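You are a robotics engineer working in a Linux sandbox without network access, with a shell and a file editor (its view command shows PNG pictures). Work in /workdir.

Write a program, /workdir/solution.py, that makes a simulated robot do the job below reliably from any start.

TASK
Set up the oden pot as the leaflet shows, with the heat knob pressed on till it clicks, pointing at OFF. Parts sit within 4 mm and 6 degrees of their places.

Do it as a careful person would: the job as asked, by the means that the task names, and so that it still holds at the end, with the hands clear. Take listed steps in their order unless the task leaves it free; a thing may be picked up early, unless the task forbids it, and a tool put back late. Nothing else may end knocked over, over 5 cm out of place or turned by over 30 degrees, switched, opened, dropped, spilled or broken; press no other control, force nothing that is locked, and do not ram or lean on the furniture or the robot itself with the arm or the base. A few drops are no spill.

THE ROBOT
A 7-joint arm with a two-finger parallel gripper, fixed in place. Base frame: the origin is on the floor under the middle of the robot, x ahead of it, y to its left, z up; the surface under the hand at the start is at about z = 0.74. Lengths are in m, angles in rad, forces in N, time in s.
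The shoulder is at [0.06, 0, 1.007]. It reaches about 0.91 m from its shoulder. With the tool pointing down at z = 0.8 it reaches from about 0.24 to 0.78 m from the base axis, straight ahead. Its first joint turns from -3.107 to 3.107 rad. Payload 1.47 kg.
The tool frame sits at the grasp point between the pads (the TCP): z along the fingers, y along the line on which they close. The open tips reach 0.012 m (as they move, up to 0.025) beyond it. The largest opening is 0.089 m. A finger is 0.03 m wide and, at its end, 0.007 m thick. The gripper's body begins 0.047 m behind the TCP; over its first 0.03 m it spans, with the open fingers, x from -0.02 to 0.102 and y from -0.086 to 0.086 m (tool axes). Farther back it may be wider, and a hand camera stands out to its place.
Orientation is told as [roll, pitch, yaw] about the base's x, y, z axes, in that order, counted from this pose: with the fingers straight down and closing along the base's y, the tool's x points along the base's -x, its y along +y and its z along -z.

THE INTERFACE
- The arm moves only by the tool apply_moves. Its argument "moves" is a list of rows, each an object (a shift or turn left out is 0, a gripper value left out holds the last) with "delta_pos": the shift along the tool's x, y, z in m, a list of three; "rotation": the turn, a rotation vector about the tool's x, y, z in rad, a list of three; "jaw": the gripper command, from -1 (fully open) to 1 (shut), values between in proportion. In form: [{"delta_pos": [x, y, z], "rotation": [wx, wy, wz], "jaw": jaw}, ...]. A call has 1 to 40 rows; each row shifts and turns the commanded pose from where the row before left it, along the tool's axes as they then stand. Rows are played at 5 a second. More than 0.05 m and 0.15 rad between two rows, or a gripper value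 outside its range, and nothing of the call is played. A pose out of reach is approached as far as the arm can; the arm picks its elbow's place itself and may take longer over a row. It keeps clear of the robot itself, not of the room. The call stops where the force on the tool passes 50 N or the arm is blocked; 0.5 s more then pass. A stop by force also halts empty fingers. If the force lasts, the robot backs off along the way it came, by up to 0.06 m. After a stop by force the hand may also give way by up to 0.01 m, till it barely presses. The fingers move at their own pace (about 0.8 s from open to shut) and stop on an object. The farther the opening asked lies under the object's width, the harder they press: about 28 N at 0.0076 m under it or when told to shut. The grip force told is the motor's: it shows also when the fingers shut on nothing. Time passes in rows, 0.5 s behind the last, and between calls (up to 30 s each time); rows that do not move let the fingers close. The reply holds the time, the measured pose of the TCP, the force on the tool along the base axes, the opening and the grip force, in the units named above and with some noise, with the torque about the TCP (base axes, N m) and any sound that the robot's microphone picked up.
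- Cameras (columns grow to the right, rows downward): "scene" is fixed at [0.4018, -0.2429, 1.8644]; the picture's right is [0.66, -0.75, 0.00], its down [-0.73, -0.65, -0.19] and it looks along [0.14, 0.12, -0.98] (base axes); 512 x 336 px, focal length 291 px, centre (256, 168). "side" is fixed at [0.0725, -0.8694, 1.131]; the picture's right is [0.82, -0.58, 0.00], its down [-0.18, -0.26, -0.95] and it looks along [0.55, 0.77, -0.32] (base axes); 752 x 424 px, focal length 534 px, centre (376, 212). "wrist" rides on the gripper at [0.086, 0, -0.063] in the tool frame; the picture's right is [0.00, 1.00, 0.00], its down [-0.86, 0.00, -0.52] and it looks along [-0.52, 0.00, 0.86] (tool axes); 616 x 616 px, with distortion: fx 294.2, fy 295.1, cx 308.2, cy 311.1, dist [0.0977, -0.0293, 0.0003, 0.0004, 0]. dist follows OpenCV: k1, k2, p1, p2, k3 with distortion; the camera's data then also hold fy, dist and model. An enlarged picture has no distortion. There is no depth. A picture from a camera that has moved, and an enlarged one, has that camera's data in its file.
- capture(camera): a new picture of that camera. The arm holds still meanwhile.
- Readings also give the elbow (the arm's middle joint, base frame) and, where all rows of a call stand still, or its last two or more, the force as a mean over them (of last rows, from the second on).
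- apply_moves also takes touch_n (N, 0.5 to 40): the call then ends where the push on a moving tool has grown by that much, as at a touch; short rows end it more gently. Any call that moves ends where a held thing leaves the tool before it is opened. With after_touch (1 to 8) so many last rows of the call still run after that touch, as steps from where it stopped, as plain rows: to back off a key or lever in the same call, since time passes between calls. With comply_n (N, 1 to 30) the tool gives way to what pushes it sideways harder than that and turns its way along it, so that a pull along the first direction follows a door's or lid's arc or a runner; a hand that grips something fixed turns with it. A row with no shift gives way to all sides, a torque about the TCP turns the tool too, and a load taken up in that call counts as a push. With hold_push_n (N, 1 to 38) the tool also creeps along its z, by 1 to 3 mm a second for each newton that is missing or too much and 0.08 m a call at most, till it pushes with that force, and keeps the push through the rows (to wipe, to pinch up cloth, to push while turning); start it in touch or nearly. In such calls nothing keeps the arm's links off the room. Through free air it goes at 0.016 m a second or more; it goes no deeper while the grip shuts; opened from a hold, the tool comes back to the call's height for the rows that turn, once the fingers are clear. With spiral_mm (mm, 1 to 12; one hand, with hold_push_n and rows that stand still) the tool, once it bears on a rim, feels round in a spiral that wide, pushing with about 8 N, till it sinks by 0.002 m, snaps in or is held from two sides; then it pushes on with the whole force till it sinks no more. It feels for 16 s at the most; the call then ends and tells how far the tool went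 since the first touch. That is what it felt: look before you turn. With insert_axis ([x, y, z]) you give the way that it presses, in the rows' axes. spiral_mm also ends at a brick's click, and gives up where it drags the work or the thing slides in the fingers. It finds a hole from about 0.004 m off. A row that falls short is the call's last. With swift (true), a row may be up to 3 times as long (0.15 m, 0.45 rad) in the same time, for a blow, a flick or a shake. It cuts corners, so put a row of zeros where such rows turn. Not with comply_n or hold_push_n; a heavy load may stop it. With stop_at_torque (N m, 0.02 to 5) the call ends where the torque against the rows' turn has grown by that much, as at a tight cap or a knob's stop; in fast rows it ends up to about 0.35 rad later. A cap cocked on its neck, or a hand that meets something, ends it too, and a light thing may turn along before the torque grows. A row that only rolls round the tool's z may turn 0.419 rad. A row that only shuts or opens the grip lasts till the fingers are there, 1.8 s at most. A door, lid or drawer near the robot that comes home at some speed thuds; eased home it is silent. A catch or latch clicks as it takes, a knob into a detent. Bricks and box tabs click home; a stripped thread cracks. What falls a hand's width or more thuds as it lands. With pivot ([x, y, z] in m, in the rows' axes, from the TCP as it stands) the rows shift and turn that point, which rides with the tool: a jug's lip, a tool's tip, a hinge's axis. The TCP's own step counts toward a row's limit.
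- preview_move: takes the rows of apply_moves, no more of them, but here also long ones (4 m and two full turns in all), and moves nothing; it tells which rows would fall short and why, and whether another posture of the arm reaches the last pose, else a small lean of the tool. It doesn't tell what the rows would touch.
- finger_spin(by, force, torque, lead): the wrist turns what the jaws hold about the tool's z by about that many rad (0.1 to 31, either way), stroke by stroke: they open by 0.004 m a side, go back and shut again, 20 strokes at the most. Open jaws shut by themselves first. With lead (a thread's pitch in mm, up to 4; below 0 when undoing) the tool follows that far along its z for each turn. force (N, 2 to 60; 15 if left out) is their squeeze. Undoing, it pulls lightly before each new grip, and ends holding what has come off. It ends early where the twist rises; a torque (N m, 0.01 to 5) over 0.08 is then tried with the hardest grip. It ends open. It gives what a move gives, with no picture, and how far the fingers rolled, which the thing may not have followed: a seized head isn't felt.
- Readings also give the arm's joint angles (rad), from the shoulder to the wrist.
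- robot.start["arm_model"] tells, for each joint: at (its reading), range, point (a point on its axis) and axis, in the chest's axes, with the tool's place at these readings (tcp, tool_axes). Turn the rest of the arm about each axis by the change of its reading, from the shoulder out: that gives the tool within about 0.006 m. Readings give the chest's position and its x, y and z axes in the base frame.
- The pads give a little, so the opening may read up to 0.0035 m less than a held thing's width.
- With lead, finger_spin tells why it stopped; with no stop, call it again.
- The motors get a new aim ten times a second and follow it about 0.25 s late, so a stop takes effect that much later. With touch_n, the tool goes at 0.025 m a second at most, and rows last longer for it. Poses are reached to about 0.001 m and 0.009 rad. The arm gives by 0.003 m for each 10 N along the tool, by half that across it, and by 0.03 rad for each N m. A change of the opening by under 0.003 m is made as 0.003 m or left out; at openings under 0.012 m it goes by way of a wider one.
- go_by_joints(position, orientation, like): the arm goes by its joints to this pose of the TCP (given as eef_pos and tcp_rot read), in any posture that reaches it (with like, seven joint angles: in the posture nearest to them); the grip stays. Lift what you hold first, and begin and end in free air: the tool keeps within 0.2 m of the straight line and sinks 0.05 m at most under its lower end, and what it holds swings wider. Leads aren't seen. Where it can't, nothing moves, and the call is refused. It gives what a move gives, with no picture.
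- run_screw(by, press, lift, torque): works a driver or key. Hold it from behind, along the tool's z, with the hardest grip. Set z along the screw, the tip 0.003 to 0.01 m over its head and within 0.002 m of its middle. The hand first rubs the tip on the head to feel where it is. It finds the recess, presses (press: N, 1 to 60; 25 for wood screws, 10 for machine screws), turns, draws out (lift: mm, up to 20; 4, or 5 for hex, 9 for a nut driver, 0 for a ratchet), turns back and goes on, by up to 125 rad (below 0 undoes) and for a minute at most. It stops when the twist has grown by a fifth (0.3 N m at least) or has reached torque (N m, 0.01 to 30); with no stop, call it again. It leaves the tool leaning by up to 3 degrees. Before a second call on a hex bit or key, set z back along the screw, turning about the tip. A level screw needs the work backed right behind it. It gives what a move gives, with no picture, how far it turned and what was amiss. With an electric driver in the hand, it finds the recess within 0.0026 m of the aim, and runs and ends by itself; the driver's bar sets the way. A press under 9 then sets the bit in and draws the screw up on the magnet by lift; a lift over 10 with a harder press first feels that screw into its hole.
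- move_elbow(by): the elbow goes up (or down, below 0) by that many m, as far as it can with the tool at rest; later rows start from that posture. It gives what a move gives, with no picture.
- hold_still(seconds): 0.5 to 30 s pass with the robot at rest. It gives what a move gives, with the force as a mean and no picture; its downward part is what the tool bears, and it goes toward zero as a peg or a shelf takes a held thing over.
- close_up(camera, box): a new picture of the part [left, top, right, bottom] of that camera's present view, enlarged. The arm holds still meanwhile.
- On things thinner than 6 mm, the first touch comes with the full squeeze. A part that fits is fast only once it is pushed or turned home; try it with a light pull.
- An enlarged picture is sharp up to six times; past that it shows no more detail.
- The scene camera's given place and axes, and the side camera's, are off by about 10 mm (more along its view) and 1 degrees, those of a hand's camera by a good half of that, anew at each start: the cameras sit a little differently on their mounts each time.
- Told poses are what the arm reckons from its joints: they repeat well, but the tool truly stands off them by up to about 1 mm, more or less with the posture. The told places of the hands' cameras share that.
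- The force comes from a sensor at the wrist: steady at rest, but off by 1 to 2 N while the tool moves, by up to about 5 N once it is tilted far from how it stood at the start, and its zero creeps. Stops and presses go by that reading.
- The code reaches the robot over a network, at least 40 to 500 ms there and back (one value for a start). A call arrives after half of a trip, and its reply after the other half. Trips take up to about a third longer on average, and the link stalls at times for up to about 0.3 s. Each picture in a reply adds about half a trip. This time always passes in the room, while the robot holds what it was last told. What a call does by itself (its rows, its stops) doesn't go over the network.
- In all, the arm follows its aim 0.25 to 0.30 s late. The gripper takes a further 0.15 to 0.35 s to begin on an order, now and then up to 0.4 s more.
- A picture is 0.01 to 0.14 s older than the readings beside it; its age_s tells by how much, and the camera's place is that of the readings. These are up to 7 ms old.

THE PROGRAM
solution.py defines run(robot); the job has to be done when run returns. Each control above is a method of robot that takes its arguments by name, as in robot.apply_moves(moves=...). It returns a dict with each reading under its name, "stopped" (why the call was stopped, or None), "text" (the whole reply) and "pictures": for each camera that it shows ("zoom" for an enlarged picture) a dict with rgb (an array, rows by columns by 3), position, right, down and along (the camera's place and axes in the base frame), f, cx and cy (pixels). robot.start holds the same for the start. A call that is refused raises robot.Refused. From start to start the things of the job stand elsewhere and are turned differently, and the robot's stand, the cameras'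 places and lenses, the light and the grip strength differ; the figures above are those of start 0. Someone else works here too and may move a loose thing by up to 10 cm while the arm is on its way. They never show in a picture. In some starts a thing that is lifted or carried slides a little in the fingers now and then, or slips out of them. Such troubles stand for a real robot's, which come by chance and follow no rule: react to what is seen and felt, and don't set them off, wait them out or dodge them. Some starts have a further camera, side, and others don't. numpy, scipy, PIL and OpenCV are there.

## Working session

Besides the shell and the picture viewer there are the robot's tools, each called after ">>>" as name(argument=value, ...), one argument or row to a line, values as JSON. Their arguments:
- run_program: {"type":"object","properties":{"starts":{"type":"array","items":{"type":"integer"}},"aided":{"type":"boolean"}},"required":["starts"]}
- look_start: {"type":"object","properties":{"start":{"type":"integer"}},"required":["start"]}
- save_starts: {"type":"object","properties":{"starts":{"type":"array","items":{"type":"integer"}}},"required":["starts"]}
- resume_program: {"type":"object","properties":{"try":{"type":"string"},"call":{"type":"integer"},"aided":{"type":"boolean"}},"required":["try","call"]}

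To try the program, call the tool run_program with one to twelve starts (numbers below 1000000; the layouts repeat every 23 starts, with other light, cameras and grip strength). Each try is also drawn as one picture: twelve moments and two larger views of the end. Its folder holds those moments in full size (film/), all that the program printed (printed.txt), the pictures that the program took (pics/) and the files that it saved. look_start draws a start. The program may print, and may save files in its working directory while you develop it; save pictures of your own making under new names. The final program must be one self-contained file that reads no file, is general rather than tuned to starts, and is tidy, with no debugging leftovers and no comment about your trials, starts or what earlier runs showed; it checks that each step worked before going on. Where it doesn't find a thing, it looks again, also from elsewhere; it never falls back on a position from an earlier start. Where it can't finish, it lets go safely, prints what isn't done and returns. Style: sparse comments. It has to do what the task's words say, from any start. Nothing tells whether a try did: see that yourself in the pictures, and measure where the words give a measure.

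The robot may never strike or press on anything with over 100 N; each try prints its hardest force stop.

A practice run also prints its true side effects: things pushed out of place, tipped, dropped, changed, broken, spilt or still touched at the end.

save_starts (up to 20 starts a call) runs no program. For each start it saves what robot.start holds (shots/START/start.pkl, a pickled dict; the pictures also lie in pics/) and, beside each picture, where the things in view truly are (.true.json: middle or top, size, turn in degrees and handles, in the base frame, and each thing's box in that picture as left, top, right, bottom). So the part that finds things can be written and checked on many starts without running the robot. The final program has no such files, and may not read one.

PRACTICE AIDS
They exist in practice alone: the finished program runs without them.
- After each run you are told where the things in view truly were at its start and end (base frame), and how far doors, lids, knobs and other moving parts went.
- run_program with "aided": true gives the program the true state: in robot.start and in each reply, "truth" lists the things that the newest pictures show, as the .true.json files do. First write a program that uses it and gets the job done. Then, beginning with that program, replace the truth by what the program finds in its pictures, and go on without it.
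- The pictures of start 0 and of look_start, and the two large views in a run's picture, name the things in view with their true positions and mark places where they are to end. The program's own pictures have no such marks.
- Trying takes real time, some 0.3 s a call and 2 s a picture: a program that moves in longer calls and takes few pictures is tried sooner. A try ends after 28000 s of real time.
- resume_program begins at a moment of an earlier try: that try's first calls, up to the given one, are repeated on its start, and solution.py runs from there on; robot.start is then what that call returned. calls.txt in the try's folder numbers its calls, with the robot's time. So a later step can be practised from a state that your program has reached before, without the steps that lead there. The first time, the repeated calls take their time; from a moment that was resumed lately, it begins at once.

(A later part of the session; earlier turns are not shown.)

>>> run_program(
  starts=[5,7,101,102,104,105,106,107],
  aided=true,
)

```text
start 5: the program ran to its end; ended at 390 s after 243 calls; force stops 0; side effects: none; picture: runs/014_start5/film.png
truly, at the start (base frame, m): oden heater middle [0.545, -0.113, 0.781], turned -89.0 degrees; inner pan middle [0.398, 0.189, 0.775], turned -23.0 degrees; long divider middle [0.723, 0.219, 0.778], turned -60.0 degrees; short divider middle [0.661, 0.183, 0.778], turned -60.0 degrees; short divider middle [0.692, 0.201, 0.778], turned -60.0 degrees; tofu basket middle [0.652, -0.635, 0.768], turned 69.0 degrees; pierced lid middle [0.557, -0.378, 0.758], turned 11.0 degrees; plain lid middle [0.731, -0.297, 0.758], turned 1.0 degrees; sake warmer middle [0.723, -0.162, 0.802], turned 11.0 degrees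; mustard pot middle [0.673, -0.528, 0.767], turned 118.0 degrees; heat knob middle [0.567, -0.509, 0.75], turned 17.0 degrees
truly, at the end (base frame, m): oden heater middle [0.543, -0.113, 0.781], turned -89.0 degrees; inner pan middle [0.545, -0.083, 0.799], turned -89.0 degrees; long divider middle [0.545, -0.082, 0.796], turned -89.0 degrees; short divider middle [0.657, 0.181, 0.778], turned -60.0 degrees; short divider middle [0.688, 0.199, 0.778], turned -60.0 degrees; tofu basket middle [0.652, -0.635, 0.768], turned 69.0 degrees; pierced lid middle [0.557, -0.378, 0.758], turned 11.0 degrees; plain lid middle [0.731, -0.297, 0.758], turned 1.0 degrees; sake warmer middle [0.723, -0.162, 0.802], turned 11.0 degrees; mustard pot middle [0.673, -0.528, 0.767], turned 118.0 degrees; heat knob middle [0.501, -0.233, 0.821], turned -91.0 degrees; leaflet middle [0.918, -0.144, 0.873], turned -93.0 degrees; divider stand middle [0.69, 0.2, 0.752], turned -60.0 degrees
real 527 cpu 67 calls 243; 229/58 long divider: TROUBLE it was not found; not done long divider

start 7: the program ran to its end; ended at 700 s after 433 calls; force stops 0; side effects: none; picture: runs/014_start7/film.png
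truly, at the start (base frame, m): oden heater middle [0.505, 0.008, 0.781], turned 80.0 degrees; inner pan middle [0.425, 0.366, 0.775], turned 83.0 degrees; long divider middle [0.72, 0.316, 0.778], turned -56.0 degrees; short divider middle [0.66, 0.275, 0.778], turned -56.0 degrees; short divider middle [0.69, 0.295, 0.778], turned -56.0 degrees; tofu basket middle [0.351, -0.225, 0.768], turned 88.0 degrees; pierced lid middle [0.506, -0.282, 0.758], turned 3.0 degrees; plain lid middle [0.662, -0.301, 0.758], turned -10.0 degrees; sake warmer middle [0.693, -0.09, 0.802], turned -144.0 degrees; mustard pot middle [0.78, -0.489, 0.767], turned 35.0 degrees; heat knob middle [0.511, -0.518, 0.75], turned 175.0 degrees
truly, at the end (base frame, m): oden heater middle [0.505, 0.008, 0.781], turned 80.0 degrees; inner pan middle [0.502, -0.021, 0.799], turned 80.0 degrees; long divider middle [0.501, -0.021, 0.796], turned 80.0 degrees; short divider middle [0.495, -0.056, 0.796], turned -10.0 degrees; short divider middle [0.508, 0.014, 0.796], turned -10.0 degrees; tofu basket middle [0.554, 0.043, 0.796], turned -100.0 degrees; pierced lid middle [0.492, -0.077, 0.847], turned 80.0 degrees; plain lid middle [0.512, 0.033, 0.847], turned 80.0 degrees; sake warmer middle [0.451, -0.086, 0.83], turned -146.0 degrees; mustard pot middle [0.484, 0.132, 0.837], turned -175.0 degrees; heat knob middle [0.57, 0.118, 0.821], turned 80.0 degrees; leaflet middle [0.859, -0.025, 0.873], turned -88.0 degrees
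real 834 cpu 75 calls 433

start 101: the program ran to its end; ended at 991 s after 499 calls; force stops 0; side effects: none; picture: runs/014_start101/film.png
truly, at the start (base frame, m): oden heater middle [0.428, 0.055, 0.781], turned 172.0 degrees; inner pan middle [0.397, 0.31, 0.775], turned 168.0 degrees; long divider middle [0.715, 0.244, 0.778], turned -81.0 degrees; short divider middle [0.644, 0.233, 0.778], turned -81.0 degrees; short divider middle [0.679, 0.238, 0.778], turned -81.0 degrees; tofu basket middle [0.789, -0.384, 0.768], turned -58.0 degrees; pierced lid middle [0.435, -0.229, 0.758], turned -174.0 degrees; plain lid middle [0.664, -0.174, 0.758], turned -167.0 degrees; sake warmer middle [0.675, 0.015, 0.802], turned 104.0 degrees; mustard pot middle [0.669, -0.528, 0.767], turned -157.0 degrees; heat knob middle [0.436, -0.423, 0.75], turned -141.0 degrees
truly, at the end (base frame, m): oden heater middle [0.428, 0.055, 0.781], turned 172.0 degrees; inner pan middle [0.461, 0.05, 0.799], turned 172.0 degrees; long divider middle [0.461, 0.05, 0.796], turned 172.0 degrees; short divider middle [0.497, 0.045, 0.796], turned -98.0 degrees; short divider middle [0.426, 0.055, 0.796], turned -98.0 degrees; tofu basket middle [0.395, 0.097, 0.796], turned -8.0 degrees; pierced lid middle [0.517, 0.041, 0.847], turned 172.0 degrees; plain lid middle [0.406, 0.056, 0.847], turned 172.0 degrees; sake warmer middle [0.528, 0.0, 0.83], turned 104.0 degrees; mustard pot middle [0.305, 0.03, 0.837], turned -174.0 degrees; heat knob middle [0.317, 0.115, 0.821], turned 172.0 degrees
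real 992 cpu 92 calls 499; 291/73 pierced lid: TROUBLE it slipped out of the fingers; 319/79 pierced lid: TROUBLE it slipped out of the fingers; 349/85 pierced lid: TROUBLE it slipped out of the fingers; 402/98 plain lid: TROUBLE it slipped out of the fingers

start 102: the program did not end by itself; ended at 42 s after 34 calls; force stops 0; side effects: none; picture: runs/014_start102/film.png
truly, at the start (base frame, m): oden heater middle [0.507, -0.098, 0.781], turned -87.0 degrees; inner pan middle [0.492, 0.233, 0.775], turned -143.0 degrees; long divider middle [0.751, 0.211, 0.778], turned -76.0 degrees; short divider middle [0.681, 0.194, 0.778], turned -76.0 degrees; short divider middle [0.716, 0.202, 0.778], turned -76.0 degrees; tofu basket middle [0.368, -0.536, 0.768], turned 144.0 degrees; pierced lid middle [0.392, -0.354, 0.758], turned -109.0 degrees; plain lid middle [0.717, -0.382, 0.758], turned -84.0 degrees; sake warmer middle [0.747, 0.023, 0.802], turned 86.0 degrees; mustard pot middle [0.559, -0.472, 0.767], turned -23.0 degrees; heat knob middle [0.494, -0.558, 0.75], turned 171.0 degrees
truly, at the end (base frame, m): oden heater middle [0.507, -0.098, 0.781], turned -87.0 degrees; inner pan middle [0.492, 0.233, 0.775], turned -143.0 degrees; long divider middle [0.751, 0.211, 0.778], turned -76.0 degrees; short divider middle [0.681, 0.194, 0.778], turned -76.0 degrees; short divider middle [0.716, 0.202, 0.778], turned -76.0 degrees; tofu basket middle [0.368, -0.536, 0.768], turned 144.0 degrees; pierced lid middle [0.392, -0.354, 0.758], turned -109.0 degrees; plain lid middle [0.717, -0.382, 0.758], turned -84.0 degrees; sake warmer middle [0.747, 0.023, 0.802], turned 86.0 degrees; mustard pot middle [0.559, -0.472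, 0.767], turned -23.0 degrees; heat knob middle [0.494, -0.558, 0.75], turned 171.0 degrees

start 104: the program ran to its end; ended at 343 s after 177 calls; force stops 0; side effects: none; picture: runs/014_start104/film.png
truly, at the start (base frame, m): oden heater middle [0.474, -0.054, 0.781], turned 26.0 degrees; inner pan middle [0.491, 0.268, 0.775], turned -89.0 degrees; long divider middle [0.75, 0.211, 0.778], turned -113.0 degrees; short divider middle [0.683, 0.239, 0.778], turned -113.0 degrees; short divider middle [0.716, 0.225, 0.778], turned -113.0 degrees; tofu basket middle [0.806, -0.438, 0.768], turned -36.0 degrees; pierced lid middle [0.385, -0.33, 0.758], turned -57.0 degrees; plain lid middle [0.65, -0.348, 0.758], turned -1.0 degrees; sake warmer middle [0.703, -0.115, 0.802], turned -106.0 degrees; mustard pot middle [0.769, -0.261, 0.767], turned 149.0 degrees; heat knob middle [0.474, -0.475, 0.75], turned -150.0 degrees
truly, at the end (base frame, m): oden heater middle [0.474, -0.054, 0.781], turned 26.0 degrees; inner pan middle [0.446, -0.069, 0.799], turned -154.0 degrees; long divider middle [0.75, 0.211, 0.778], turned -113.0 degrees; short divider middle [0.683, 0.239, 0.778], turned -113.0 degrees; short divider middle [0.716, 0.225, 0.778], turned -113.0 degrees; tofu basket middle [0.806, -0.438, 0.768], turned -36.0 degrees; pierced lid middle [0.385, -0.33, 0.758], turned -57.0 degrees; plain lid middle [0.65, -0.348, 0.758], turned -1.0 degrees; sake warmer middle [0.703, -0.115, 0.802], turned -106.0 degrees; mustard pot middle [0.769, -0.261, 0.767], turned 149.0 degrees; heat knob middle [0.6, -0.043, 0.821], turned 25.0 degrees
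real 454 cpu 64 calls 177; 163/44 inner pan: TROUBLE it was not found; not done inner pan

start 105: the program did not end by itself; ended at 50 s after 36 calls; force stops 0; side effects: none; picture: runs/014_start105/film.png
truly, at the start (base frame, m): oden heater middle [0.505, -0.01, 0.781], turned -92.0 degrees; inner pan middle [0.477, 0.35, 0.775], turned -141.0 degrees; long divider middle [0.763, 0.177, 0.778], turned -98.0 degrees; short divider middle [0.691, 0.187, 0.778], turned -98.0 degrees; short divider middle [0.727, 0.182, 0.778], turned -98.0 degrees; tofu basket middle [0.551, -0.249, 0.768], turned 127.0 degrees; pierced lid middle [0.353, -0.374, 0.758], turned 143.0 degrees; plain lid middle [0.709, -0.307, 0.758], turned -107.0 degrees; sake warmer middle [0.705, -0.047, 0.802], turned -65.0 degrees; mustard pot middle [0.537, -0.447, 0.767], turned 28.0 degrees; heat knob middle [0.615, -0.52, 0.75], turned 57.0 degrees
truly, at the end (base frame, m): oden heater middle [0.505, -0.01, 0.781], turned -92.0 degrees; inner pan middle [0.477, 0.35, 0.775], turned -141.0 degrees; long divider middle [0.763, 0.177, 0.778], turned -98.0 degrees; short divider middle [0.691, 0.187, 0.778], turned -98.0 degrees; short divider middle [0.727, 0.182, 0.778], turned -98.0 degrees; tofu basket middle [0.551, -0.249, 0.768], turned 127.0 degrees; pierced lid middle [0.353, -0.374, 0.758], turned 143.0 degrees; plain lid middle [0.709, -0.307, 0.758], turned -107.0 degrees; sake warmer middle [0.705, -0.047, 0.802], turned -65.0 degrees; mustard pot middle [0.537, -0.447, 0.767], turned 28.0 degrees; heat knob middle [0.615, -0.52, 0.75], turned 57.0 degrees; divider stand middle [0.725, 0.182, 0.752], turned -98.0 degrees

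start 106: the program did not end by itself; ended at 41 s after 34 calls; force stops 0; side effects: none; picture: runs/014_start106/film.png
truly, at the start (base frame, m): oden heater middle [0.467, 0.07, 0.781], turned -178.0 degrees; inner pan middle [0.413, 0.362, 0.775], turned 112.0 degrees; long divider middle [0.655, 0.315, 0.778], turned -98.0 degrees; short divider middle [0.584, 0.325, 0.778], turned -98.0 degrees; short divider middle [0.619, 0.32, 0.778], turned -98.0 degrees; tofu basket middle [0.448, -0.344, 0.768], turned 117.0 degrees; pierced lid middle [0.444, -0.17, 0.758], turned 69.0 degrees; plain lid middle [0.731, -0.194, 0.758], turned -90.0 degrees; sake warmer middle [0.751, 0.218, 0.802], turned -98.0 degrees; mustard pot middle [0.69, -0.37, 0.767], turned 140.0 degrees; heat knob middle [0.561, -0.326, 0.75], turned 57.0 degrees
truly, at the end (base frame, m): oden heater middle [0.467, 0.07, 0.781], turned -178.0 degrees; inner pan middle [0.413, 0.362, 0.775], turned 112.0 degrees; long divider middle [0.655, 0.315, 0.778], turned -98.0 degrees; short divider middle [0.584, 0.325, 0.778], turned -98.0 degrees; short divider middle [0.619, 0.32, 0.778], turned -98.0 degrees; tofu basket middle [0.448, -0.344, 0.768], turned 117.0 degrees; pierced lid middle [0.444, -0.17, 0.758], turned 69.0 degrees; plain lid middle [0.731, -0.194, 0.758], turned -90.0 degrees; sake warmer middle [0.751, 0.218, 0.802], turned -98.0 degrees; mustard pot middle [0.69, -0.37, 0.767], turned 140.0 degrees; heat knob middle [0.561, -0.326, 0.75], turned 57.0 degrees; divider stand middle [0.617, 0.321, 0.752], turned -98.0 degrees

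start 107: the program ran to its end; ended at 821 s after 470 calls; force stops 0; side effects: none; picture: runs/014_start107/film.png
truly, at the start (base frame, m): oden heater middle [0.459, 0.102, 0.781], turned 161.0 degrees; inner pan middle [0.383, 0.415, 0.775], turned -68.0 degrees; long divider middle [0.627, 0.417, 0.778], turned -92.0 degrees; short divider middle [0.555, 0.419, 0.778], turned -92.0 degrees; short divider middle [0.591, 0.418, 0.778], turned -92.0 degrees; tofu basket middle [0.669, -0.372, 0.768], turned 164.0 degrees; pierced lid middle [0.456, -0.166, 0.758], turned 38.0 degrees; plain lid middle [0.67, -0.209, 0.758], turned 2.0 degrees; sake warmer middle [0.798, -0.167, 0.802], turned 72.0 degrees; mustard pot middle [0.758, -0.385, 0.767], turned 1.0 degrees; heat knob middle [0.482, -0.332, 0.75], turned -165.0 degrees
truly, at the end (base frame, m): oden heater middle [0.459, 0.102, 0.781], turned 161.0 degrees; inner pan middle [0.486, 0.091, 0.799], turned 161.0 degrees; long divider middle [0.485, 0.092, 0.796], turned 161.0 degrees; short divider middle [0.451, 0.103, 0.796], turned -109.0 degrees; short divider middle [0.519, 0.079, 0.796], turned -109.0 degrees; tofu basket middle [0.431, 0.152, 0.796], turned 161.0 degrees; pierced lid middle [0.538, 0.074, 0.847], turned 161.0 degrees; plain lid middle [0.432, 0.11, 0.847], turned -19.0 degrees; sake warmer middle [0.798, -0.167, 0.802], turned 72.0 degrees; mustard pot middle [0.758, -0.385, 0.767], turned 1.0 degrees; heat knob middle [0.362, 0.184, 0.821], turned 160.0 degrees; leaflet middle [0.83, 0.133, 0.873], turned -88.0 degrees
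real 917 cpu 90 calls 470; 90/27 inner pan: TROUBLE it has been moved; 457/114 sake warmer: TROUBLE it was not found; not done sake warmer
```

```bash
cd /workdir/runs && tail -5 014_start102/printed.txt; ls 014_start102; free -m; dmesg 2>/dev/null | tail -3; echo; for r in 5 104 107; do echo == $r; grep -v "press\|refit" 014_start$r/dev.txt | cut -c1-150 | tail -22; done
```

```text
calls.txt
film
film.png
pics
printed.txt
solution.py
               total        used        free      shared  buff/cache   available
Mem:            3984         338        3521          13         345        3645
Swap:              0           0           0

== 5
138/38 inner pan: check s1.30 q0.67 moved [ 1.5 -1.4 -1.7] err [ 0.9 -1.8 -0.4] y-0.3 t0/0
138/38 inner pan: error [ 1.78 -0.43 -0.  ] -0.0
143/40 long divider: measure s1.61 q0.53 moved [0.1 0.7 0. ] err [-1.  -1.1 -0.1] y0.1 t4/4
143/40 long divider: final (0, 0, 1.5707963267948966, 30, 3, 18, 0.0, False) [ 0.69  0.32  0.8   0.    0.   -1.36]
147/41 long divider: confirm s0.00 q0.42 moved [ 0.   0.4 -0. ] err [-1.  -0.7 -0.1] y0.1 t4/4
160/42 long divider: seat h 42.5 f [-0.55  0.09  0.66] t [-0.02  0.    0.  ]
162/42 long divider: seat h 42.5 f [-0.24 -0.01  0.18] t [0.01 0.06 0.03]
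164/42 long divider: seat h 42.4 f [ 0.18 -0.05  0.01] t [0.02 0.02 0.  ]
166/42 long divider: seat h 42.0 f [-0.57 -0.03 -0.04] t [0.   0.02 0.05]
168/42 long divider: seat h 1.3 f [-0.29 -0.03  1.45] t [0.29 0.   0.06]
175/45 long divider: check s0.82 q0.44 moved [-1.7  0.8 -4.3] err [-1.4 -0.9 -3.6] y0.4 t3/0 <<<
187/48 short divider: gone
187/48 long divider: find s0.04 q0.22 err [125.  314.6 -18.2] y31.7 t7/0 <<<
187/48 short divider: find s0.52 q0.36 err [-1.   1.5 -0.4] y0.1 t6/4
199/51 short divider: gone
199/51 long divider: find s0.39 q0.27 err [125.6 304.8 -18.6] y29.5 t3/0 <<<
199/51 short divider: find s0.91 q0.44 err [-1.3 -0.5 -0.4] y0.2 t6/4
217/55 long divider: find s-0.03 q0.27 err [158.  274.8 -18.3] y29.3 t5/0 <<<
229/58 long divider: find s-0.36 q0.33 err [161.  308.  -20.1] y28.9 t15/0 <<<
229/58 long divider: TROUBLE it was not found
242/61 long divider: find s-0.24 q0.21 err [147.7 284.2 -18. ] y26.2 t1/0 <<<
not done long divider
== 104
38/14 heat knob: find s2.27 q0.84 err [ 0.1 -1.6 -0.4] y2.5 t0/0
43/16 heat knob: measure s2.36 q0.90 moved [-0.   1.4 -0. ] err [ 0.  -0.1 -0.4] y0.1 t0/0
43/16 heat knob: final (0, 0, None, 4, 34, 55, 0.0, False) [ 0.63 -0.85  0.77  0.    0.   -1.05]
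47/17 heat knob: confirm s0.00 q0.73 moved [ 0.6  0.  -0. ] err [ 0.7 -0.1 -0.4] y0.0 t0/0
57/18 heat knob: hold s0.00 q0.80 moved [-0.6 -1.3  0.5] err [-0.6 -1.6 -0.1] y-0.1 t2/0
61/18 heat knob: seat h 1.0 f [0.17 0.07 1.3 ] t [0.   0.01 0.  ]
68/21 heat knob: check s1.65 q0.80 moved [0.7 0.9 0.7] err [-0.3 -1.1  0.1] y-0.2 t2/0
68/21 heat knob: error [ 0.87  0.54 -0.  ] -0.3
   !! 77 apply_moves snap None
84/24 heat knob: check s1.69 q0.82 moved [-0.5 -0.3 -0.5] err [ 0.4 -0.  -1. ] y0.1 t7/0
89/26 inner pan: measure s2.75 q0.88 moved [-0.6  0.7 -0. ] err [-0.1 -0.9 -0. ] y-0.2 t0/0
89/26 inner pan: final (0, -78.6, 1.5707963267948966, 48, 3, 25, 0.0, False) [0.44 0.65 0.81 0.   0.   0.94]
94/27 inner pan: confirm s0.00 q0.78 moved [ 0.  -0.2 -0. ] err [-0.1 -1.1 -0. ] y-0.2 t0/0
107/28 inner pan: seat h 0.8 f [0.07 0.08 1.21] t [-0.11 -0.11 -0.06]
115/31 inner pan: check s-0.10 q0.25 moved [-2.6  1.3 -1.8] err [ -4.6   0.5 -10.5] y-1.0 t43/0 <<<
125/34 inner pan: find s0.50 q0.27 err [168.5 611.9 -24. ] y-26.0 t0/0 <<<
135/37 inner pan: find s0.42 q0.45 err [118.4 687.7 -24. ] y61.8 t0/0 <<<
151/41 inner pan: find s0.37 q0.31 err [324.2 346.3 -24. ] y40.5 t0/0 <<<
163/44 inner pan: find s0.34 q0.38 err [ -5.2   5.8 -24. ] y-0.3 t0/0 <<<
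163/44 inner pan: TROUBLE it was not found
176/47 inner pan: find s0.51 q0.28 err [177.6 611.2 -24. ] y-26.2 t0/0 <<<
not done inner pan
== 107
364/91 plain lid: confirm s0.00 q0.88 moved [-0.1 -0.1  0.1] err [-1.7  0.4  0.1] y0.5 t0/0
373/92 plain lid: hold s0.00 q0.83 moved [ 0.5 -0.1 -0.1] err [-1.1  0.4 -0.3] y-0.1 t0/0
377/92 plain lid: seat h 8.5 f [-0.05 -0.06 -0.02] t [0.02 0.   0.  ]
379/92 plain lid: seat h 7.6 f [-0.05 -0.12  0.37] t [ 0.03 -0.03  0.  ]
381/92 plain lid: seat h 7.5 f [-0.09 -0.18  0.22] t [ 0.05 -0.03 -0.01]
383/92 plain lid: seat h 7.1 f [ 0.12 -0.03  0.38] t [-0.03 -0.01  0.01]
385/92 plain lid: seat h 6.9 f [-0.04 -0.06 -0.08] t [0.02 0.   0.  ]
387/92 plain lid: seat h 6.3 f [-0.1  -0.08  0.06] t [ 0.01 -0.02  0.  ]
389/92 plain lid: seat h 5.4 f [-0.06 -0.06  0.07] t [ 0.02 -0.02  0.  ]
391/92 plain lid: seat h 0.7 f [-0.17 -0.1   0.62] t [-0.01  0.02  0.  ]
398/95 plain lid: check s2.34 q0.78 moved [ 0.7 -0.5  0.4] err [-0.2 -0.4  1. ] y-0.2 t1/0
398/95 plain lid: error [-0.21 -1.12  0.  ] -0.0
402/97 sake warmer: measure s0.47 q0.50 moved [-2.9  0.5  0. ] err [-3.9  0.1  0.5] y0.0 t0/0 <<<
413/100 sake warmer: find s0.80 q0.82 err [-0.5  0.1  0.5] y0.0 t0/0
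417/102 sake warmer: measure s0.24 q0.50 moved [-3.4  0.3  0. ] err [-3.9  0.3  0.5] y0.0 t0/0 <<<
427/105 sake warmer: find s0.43 q0.00 err [ 29.4 139.4   0.5] y0.0 t0/0 <<<
440/109 sake warmer: find s0.19 q0.00 err [-43.3 313.1   0.5] y-0.0 t0/0 <<<
452/112 sake warmer: find s1.19 q0.76 err [-0.7 -0.3  0.5] y-0.0 t0/0
457/114 sake warmer: measure s0.53 q0.94 moved [-0.1  0.5  0. ] err [-0.8  0.2  0.5] y-0.0 t0/0
457/114 sake warmer: TROUBLE it was not found
469/117 sake warmer: find s0.94 q0.83 err [-0.7 -0.1  0.5] y0.0 t0/0
not done sake warmer
```

```bash
cd /workdir/runs && grep -v "press" 014_start101/dev.txt | cut -c1-140 | sed -n '14,200p' | grep -v "find\|refit"
```

```text
40/16 heat knob: measure s2.27 q0.93 moved [ 0.3  0.3 -0. ] err [ 0.9 -1.1 -0.4] y0.2 t0/0
40/16 heat knob: final (0, 0, None, 4, 34, 55, 0.0, False) [ 0.57 -0.84  0.77  0.    0.    0.79]
44/17 heat knob: confirm s0.00 q0.89 moved [-0.5  0.2  0. ] err [ 0.4 -0.9 -0.4] y0.4 t0/0
53/18 heat knob: hold s0.00 q0.88 moved [ 0.1 -0.6  0.1] err [ 0.3 -0.2 -0.3] y-0.7 t0/0
57/18 heat knob: seat h 0.7 f [0.14 0.45 0.33] t [-0.07  0.01  0.  ]
64/21 heat knob: check s1.96 q0.92 moved [-1.2 -1.  -2.8] err [-0.6 -0.7 -3.6] y0.7 t2/0 <<<
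64/21 heat knob: error [ 0.32  0.37 -0.  ] 0.2
   !! 73 apply_moves snap None
79/24 heat knob: check s2.04 q0.92 moved [-1.1 -0.5 -2.2] err [-0.4 -0.5 -2.6] y0.0 t1/0
79/24 heat knob: error [ 0.32  0.15 -0.  ] -0.2
85/26 inner pan: measure s2.81 q0.90 moved [-0.8  0.6 -0. ] err [ 1.1  0.2 -0. ] y0.1 t0/0
85/26 inner pan: final (0, 78.6, 1.5707963267948966, 48, 3, 25, 0.0, False) [ 0.4   0.63  0.81  0.    0.   -0.83]
90/27 inner pan: confirm s0.00 q0.82 moved [ 0.1 -0.  -0.1] err [ 1.1  0.2 -0.1] y0.2 t0/0
103/28 inner pan: seat h 0.6 f [ 0.03 -0.01  1.41] t [0.37 0.21 0.06]
110/31 inner pan: check s1.12 q0.88 moved [ 0.3  0.2 -0.8] err [ 1.  -0.4 -0.1] y-0.2 t0/0
110/31 inner pan: error [-0.5   0.73 -0.  ] 0.0
115/33 long divider: measure s1.75 q0.78 moved [-1.1  0.4  0.1] err [ 0.9 -0.5  0.1] y0.0 t4/4
115/33 long divider: final (0, 0, 1.5707963267948966, 30, 3, 18, 0.0, False) [0.7  0.36 0.8  0.   0.   1.37]
119/34 long divider: confirm s0.00 q0.60 moved [ 0.3 -0.2  0. ] err [ 1.2 -0.7  0.1] y0.3 t4/4
132/35 long divider: seat h -0.0 f [0.23 0.03 1.16] t [ 0.    0.01 -0.01]
140/38 long divider: check s1.14 q0.79 moved [ 2.  -0.5  0.4] err [ 1.4 -0.1 -0.2] y0.1 t0/0
140/38 long divider: error [-0.89  0.64  0.  ] 0.1
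145/40 short divider: measure s1.61 q0.88 moved [-1.3  0.3  0.2] err [ 1.4 -0.2  0.2] y0.0 t4/4
145/40 short divider: final (-42, 0, 1.5707963267948966, 30, 3, 18, 0.0, False) [0.67 0.43 0.81 0.   0.   1.3 ]
149/41 short divider: confirm s0.00 q0.55 moved [-0.2 -0.3  0. ] err [ 1.3 -0.5  0.2] y0.0 t4/4
163/42 short divider: seat h 0.6 f [ 0.03 -0.33  0.84] t [ 0.06  0.   -0.01]
171/45 short divider: check s1.23 q0.94 moved [0.3 1.1 0.1] err [0.4 0.1 0.3] y-0.1 t2/0
171/45 short divider: error [-0.02  0.6   0.  ] 0.1
175/47 short divider: measure s1.14 q0.91 moved [-6.3 -0.6  0.1] err [ 0.8 -1.1 -0. ] y0.1 t4/4
175/47 short divider: final (-42, 0, 1.5707963267948966, 30, 3, 18, 0.0, False) [0.64 0.44 0.8  0.   0.   1.29]
179/48 short divider: confirm s0.00 q0.52 moved [ 0.1 -0.1  0. ] err [ 0.9 -1.2 -0. ] y0.2 t4/4
191/49 short divider: seat h 0.6 f [-0.85 -0.23  0.51] t [-0.08 -0.09 -0.07]
198/52 short divider: check s1.08 q0.71 moved [1.5 2.8 4.3] err [0.9 1.1 4.3] y0.6 t4/0 <<<
202/54 short divider: measure s1.21 q0.85 moved [-0.6 -3.2 -3.5] err [ 1.2 -0.4  0.9] y-0.0 t0/0
202/54 short divider: final (42, 0, 1.5707963267948966, 30, 3, 18, 0.0, False) [0.45 0.19 0.82 0.   0.   1.24]
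206/55 short divider: confirm s0.00 q0.91 moved [-0.5  0.1  0. ] err [ 0.8 -0.3  0.9] y0.0 t0/0
219/56 short divider: seat h 5.3 f [0.21 0.39 0.08] t [-0.04 -0.01  0.  ]
226/59 short divider: check s1.14 q0.69 moved [ 1.9 -2.3 -4.9] err [ 1.5 -2.8 -0.4] y-0.1 t2/0
226/59 short divider: error [ 0.5   0.16 -0.  ] -0.0
230/61 tofu basket: measure s2.54 q0.85 moved [ 0.1  0.1 -0. ] err [ 1.1 -0.2  0.5] y-0.3 t0/0
230/61 tofu basket: fetch (0, 0, 1.5707963267948966, 36, 4, 22, 0.0, False) [ 0.81 -0.48  0.81 -0.31 -0.51 -0.54]
234/62 tofu basket: confirm s0.00 q0.83 moved [-0.3 -0.1 -0.1] err [ 0.7 -0.3  0.4] y-0.4 t0/0
246/63 tofu basket: seat h 0.6 f [-0.26  0.02  1.05] t [ 0.05 -0.03  0.04]
252/65 tofu basket: measure s2.31 q0.72 moved [ 0.3  0.8 -0. ] err [0.3 0.  1.1] y-0.0 t0/0
252/65 tofu basket: final (0, 0, 1.5707963267948966, 36, 4, 22, 0.0, False) [ 0.66 -0.58  0.8   0.    0.   -0.54]
256/66 tofu basket: confirm s0.00 q0.70 moved [-0.2 -0.6 -0.1] err [ 0.1 -0.5  1. ] y0.0 t0/0
256/66 tofu basket: rival s1.21 q0.69 moved [-0.2 -0.6 -0. ] err [ 0.1 -0.6  1.1] y0.0 t0/0
268/67 tofu basket: seat h 1.0 f [-0.18 -0.24  0.62] t [0.02 0.   0.  ]
276/70 tofu basket: check s2.40 q0.83 moved [-0.6 -1.5  0.7] err [ 1.7 -0.9  1.6] y0.2 t3/0
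276/70 tofu basket: error [ 0.35 -1.17 -0.  ] 0.6
281/72 pierced lid: measure s2.86 q0.95 moved [-0.4  0.2  0. ] err [ 1.4 -0.8 -0. ] y0.2 t0/0
281/72 pierced lid: final (0, 0, 1.5707963267948966, 17, 12, 35, 0.0, False) [ 0.44 -0.55  0.78  0.    0.    0.66]
285/73 pierced lid: confirm s0.00 q0.95 moved [-0.3  0.4  0. ] err [ 1.1 -0.3  0. ] y0.2 t0/0
   !! 291 apply_moves thud stopped in row 9: the held thing left the tool; the commanded pose is now the measured one
291/73 pierced lid: TROUBLE it slipped out of the fingers
309/78 pierced lid: measure s2.98 q0.96 moved [-0.   0.1 -0. ] err [ 1.2 -0.5 -0. ] y-0.2 t0/0
309/78 pierced lid: final (0, 0, 1.5707963267948966, 17, 12, 35, 0.0, False) [ 0.44 -0.48  0.78  0.    0.    0.54]
313/79 pierced lid: confirm s0.00 q0.95 moved [-0.5  0.2  0.1] err [ 0.7 -0.4  0.1] y-0.2 t0/0
   !! 319 apply_moves None stopped in row 5: the held thing left the tool; the commanded pose is now the measured one
319/79 pierced lid: TROUBLE it slipped out of the fingers
339/84 pierced lid: measure s2.89 q0.96 moved [-0.1  0.3  0. ] err [ 0.3 -0.4  0. ] y-0.2 t0/0
339/84 pierced lid: final (0, 0, 1.5707963267948966, 17, 12, 35, 0.0, False) [ 0.44 -0.48  0.78  0.    0.    0.53]
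343/85 pierced lid: confirm s0.00 q0.95 moved [-0.1 -0.  -0. ] err [ 0.2 -0.5 -0. ] y-0.2 t0/0
   !! 349 apply_moves None stopped in row 7: the held thing left the tool; the commanded pose is now the measured one
349/85 pierced lid: TROUBLE it slipped out of the fingers
365/90 pierced lid: measure s2.91 q0.96 moved [-0.1 -0.1  0. ] err [ 1.3 -0.6  0. ] y-0.0 t0/0
365/90 pierced lid: final (0, 0, 1.5707963267948966, 17, 12, 35, 0.0, False) [ 0.44 -0.48  0.78  0.    0.    0.53]
369/91 pierced lid: confirm s0.00 q0.95 moved [-0.4  0.3 -0. ] err [ 0.9 -0.3 -0. ] y-0.1 t0/0
377/92 pierced lid: hold s0.00 q0.84 moved [ 0.9 -0.3 -4.9] err [ 0.5 -0.2 -0.1] y0.3 t1/1
381/92 pierced lid: seat h 0.3 f [ 0.33 -0.11  1.1 ] t [ 0.05 -0.03 -0.01]
388/95 pierced lid: check s0.99 q0.91 moved [ 0.3 -0.8  0.3] err [ 0.7 -0.6  0.6] y0.4 t1/0
388/95 pierced lid: error [-0.2   0.34  0.  ] 0.2
392/97 plain lid: measure s3.11 q0.97 moved [-0.4  0.6 -0. ] err [ 1.1 -1.  -0. ] y0.4 t0/0
392/97 plain lid: final (0, 0, 1.5707963267948966, 17, 12, 35, 0.0, False) [ 0.63 -0.28  0.78  0.    0.    0.52]
396/98 plain lid: confirm s0.00 q0.91 moved [-0.4  0.3  0.1] err [ 0.7 -0.7  0.1] y0.5 t0/0
   !! 402 apply_moves None stopped in row 5: the held thing left the tool; the commanded pose is now the measured one
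402/98 plain lid: TROUBLE it slipped out of the fingers
418/103 plain lid: measure s3.13 q0.97 moved [-0.   0.2  0. ] err [ 0.4 -0.8  0. ] y0.1 t0/0
418/103 plain lid: final (0, 0, 1.5707963267948966, 17, 12, 35, 0.0, False) [ 0.63 -0.28  0.78  0.    0.    0.51]
422/104 plain lid: confirm s0.00 q0.90 moved [-0.3  0.3  0.1] err [ 0.1 -0.5  0.1] y0.1 t0/0
430/105 plain lid: hold s0.00 q0.83 moved [ 0.4 -0.2 -0.3] err [ 0.5 -0.4  0.5] y0.0 t0/0
434/105 plain lid: seat h 0.3 f [0.22 0.36 1.  ] t [0.01 0.18 0.  ]
441/108 plain lid: check s1.49 q0.90 moved [ 0.7 -0.4 -0.3] err [ 1.1 -0.9 -0. ] y0.1 t1/0
441/108 plain lid: error [ 0.22 -0.86 -0.  ] -0.0
445/110 sake warmer: measure s1.97 q0.90 moved [-1.   0.4 -0. ] err [ 0.7 -0.9  0.5] y0.0 t0/0
445/110 sake warmer: final (0, 0, None, 101, 49, 68, 0.0, False) [ 0.62  0.02  0.86  0.    0.   -0.  ]
449/111 sake warmer: confirm s0.00 q0.88 moved [-0.3  0.2 -0. ] err [ 0.4 -0.7  0.5] y-0.0 t0/0
457/112 sake warmer: hold s0.00 q0.87 moved [-0.2 -0.7 -0.8] err [ 0.3 -0.2  0. ] y0.0 t0/0
461/112 sake warmer: seat h 0.5 f [ 0.1  -0.18  1.65] t [-0.03 -0.03 -0.01]
469/115 sake warmer: check s1.84 q0.89 moved [ 0.5  1.  -0.4] err [ 0.8 -0.6  0.1] y0.0 t0/0
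469/115 sake warmer: error [ 0.3  -0.23  0.  ] -0.0
474/117 mustard pot: measure s1.94 q0.95 moved [-0.5  1.4  0. ] err [ 0.3 -1.   0.5] y0.0 t0/0
474/117 mustard pot: final (0, 0, None, 15, 46, 66, 0.0, False) [ 0.8  -0.71  0.78 -0.   -0.4  -0.  ]
478/118 mustard pot: confirm s0.00 q0.77 moved [-0.5  0.  -0.1] err [-0.2 -0.9  0.4] y0.0 t0/0
487/119 mustard pot: hold s0.00 q0.78 moved [ 0.3 -0.3 -2.7] err [ 0.8 -0.2 -0.1] y-0.0 t0/0
491/119 mustard pot: seat h -0.2 f [-0.78 -0.6   1.28] t [-0.02 -0.07  0.01]
498/122 mustard pot: check s0.87 q0.78 moved [-0.5 -0.5 -2.1] err [-0.1 -1.  -1.8] y0.0 t0/0
498/122 mustard pot: error [ 0.28 -0.21 -0.  ] 0.0
```

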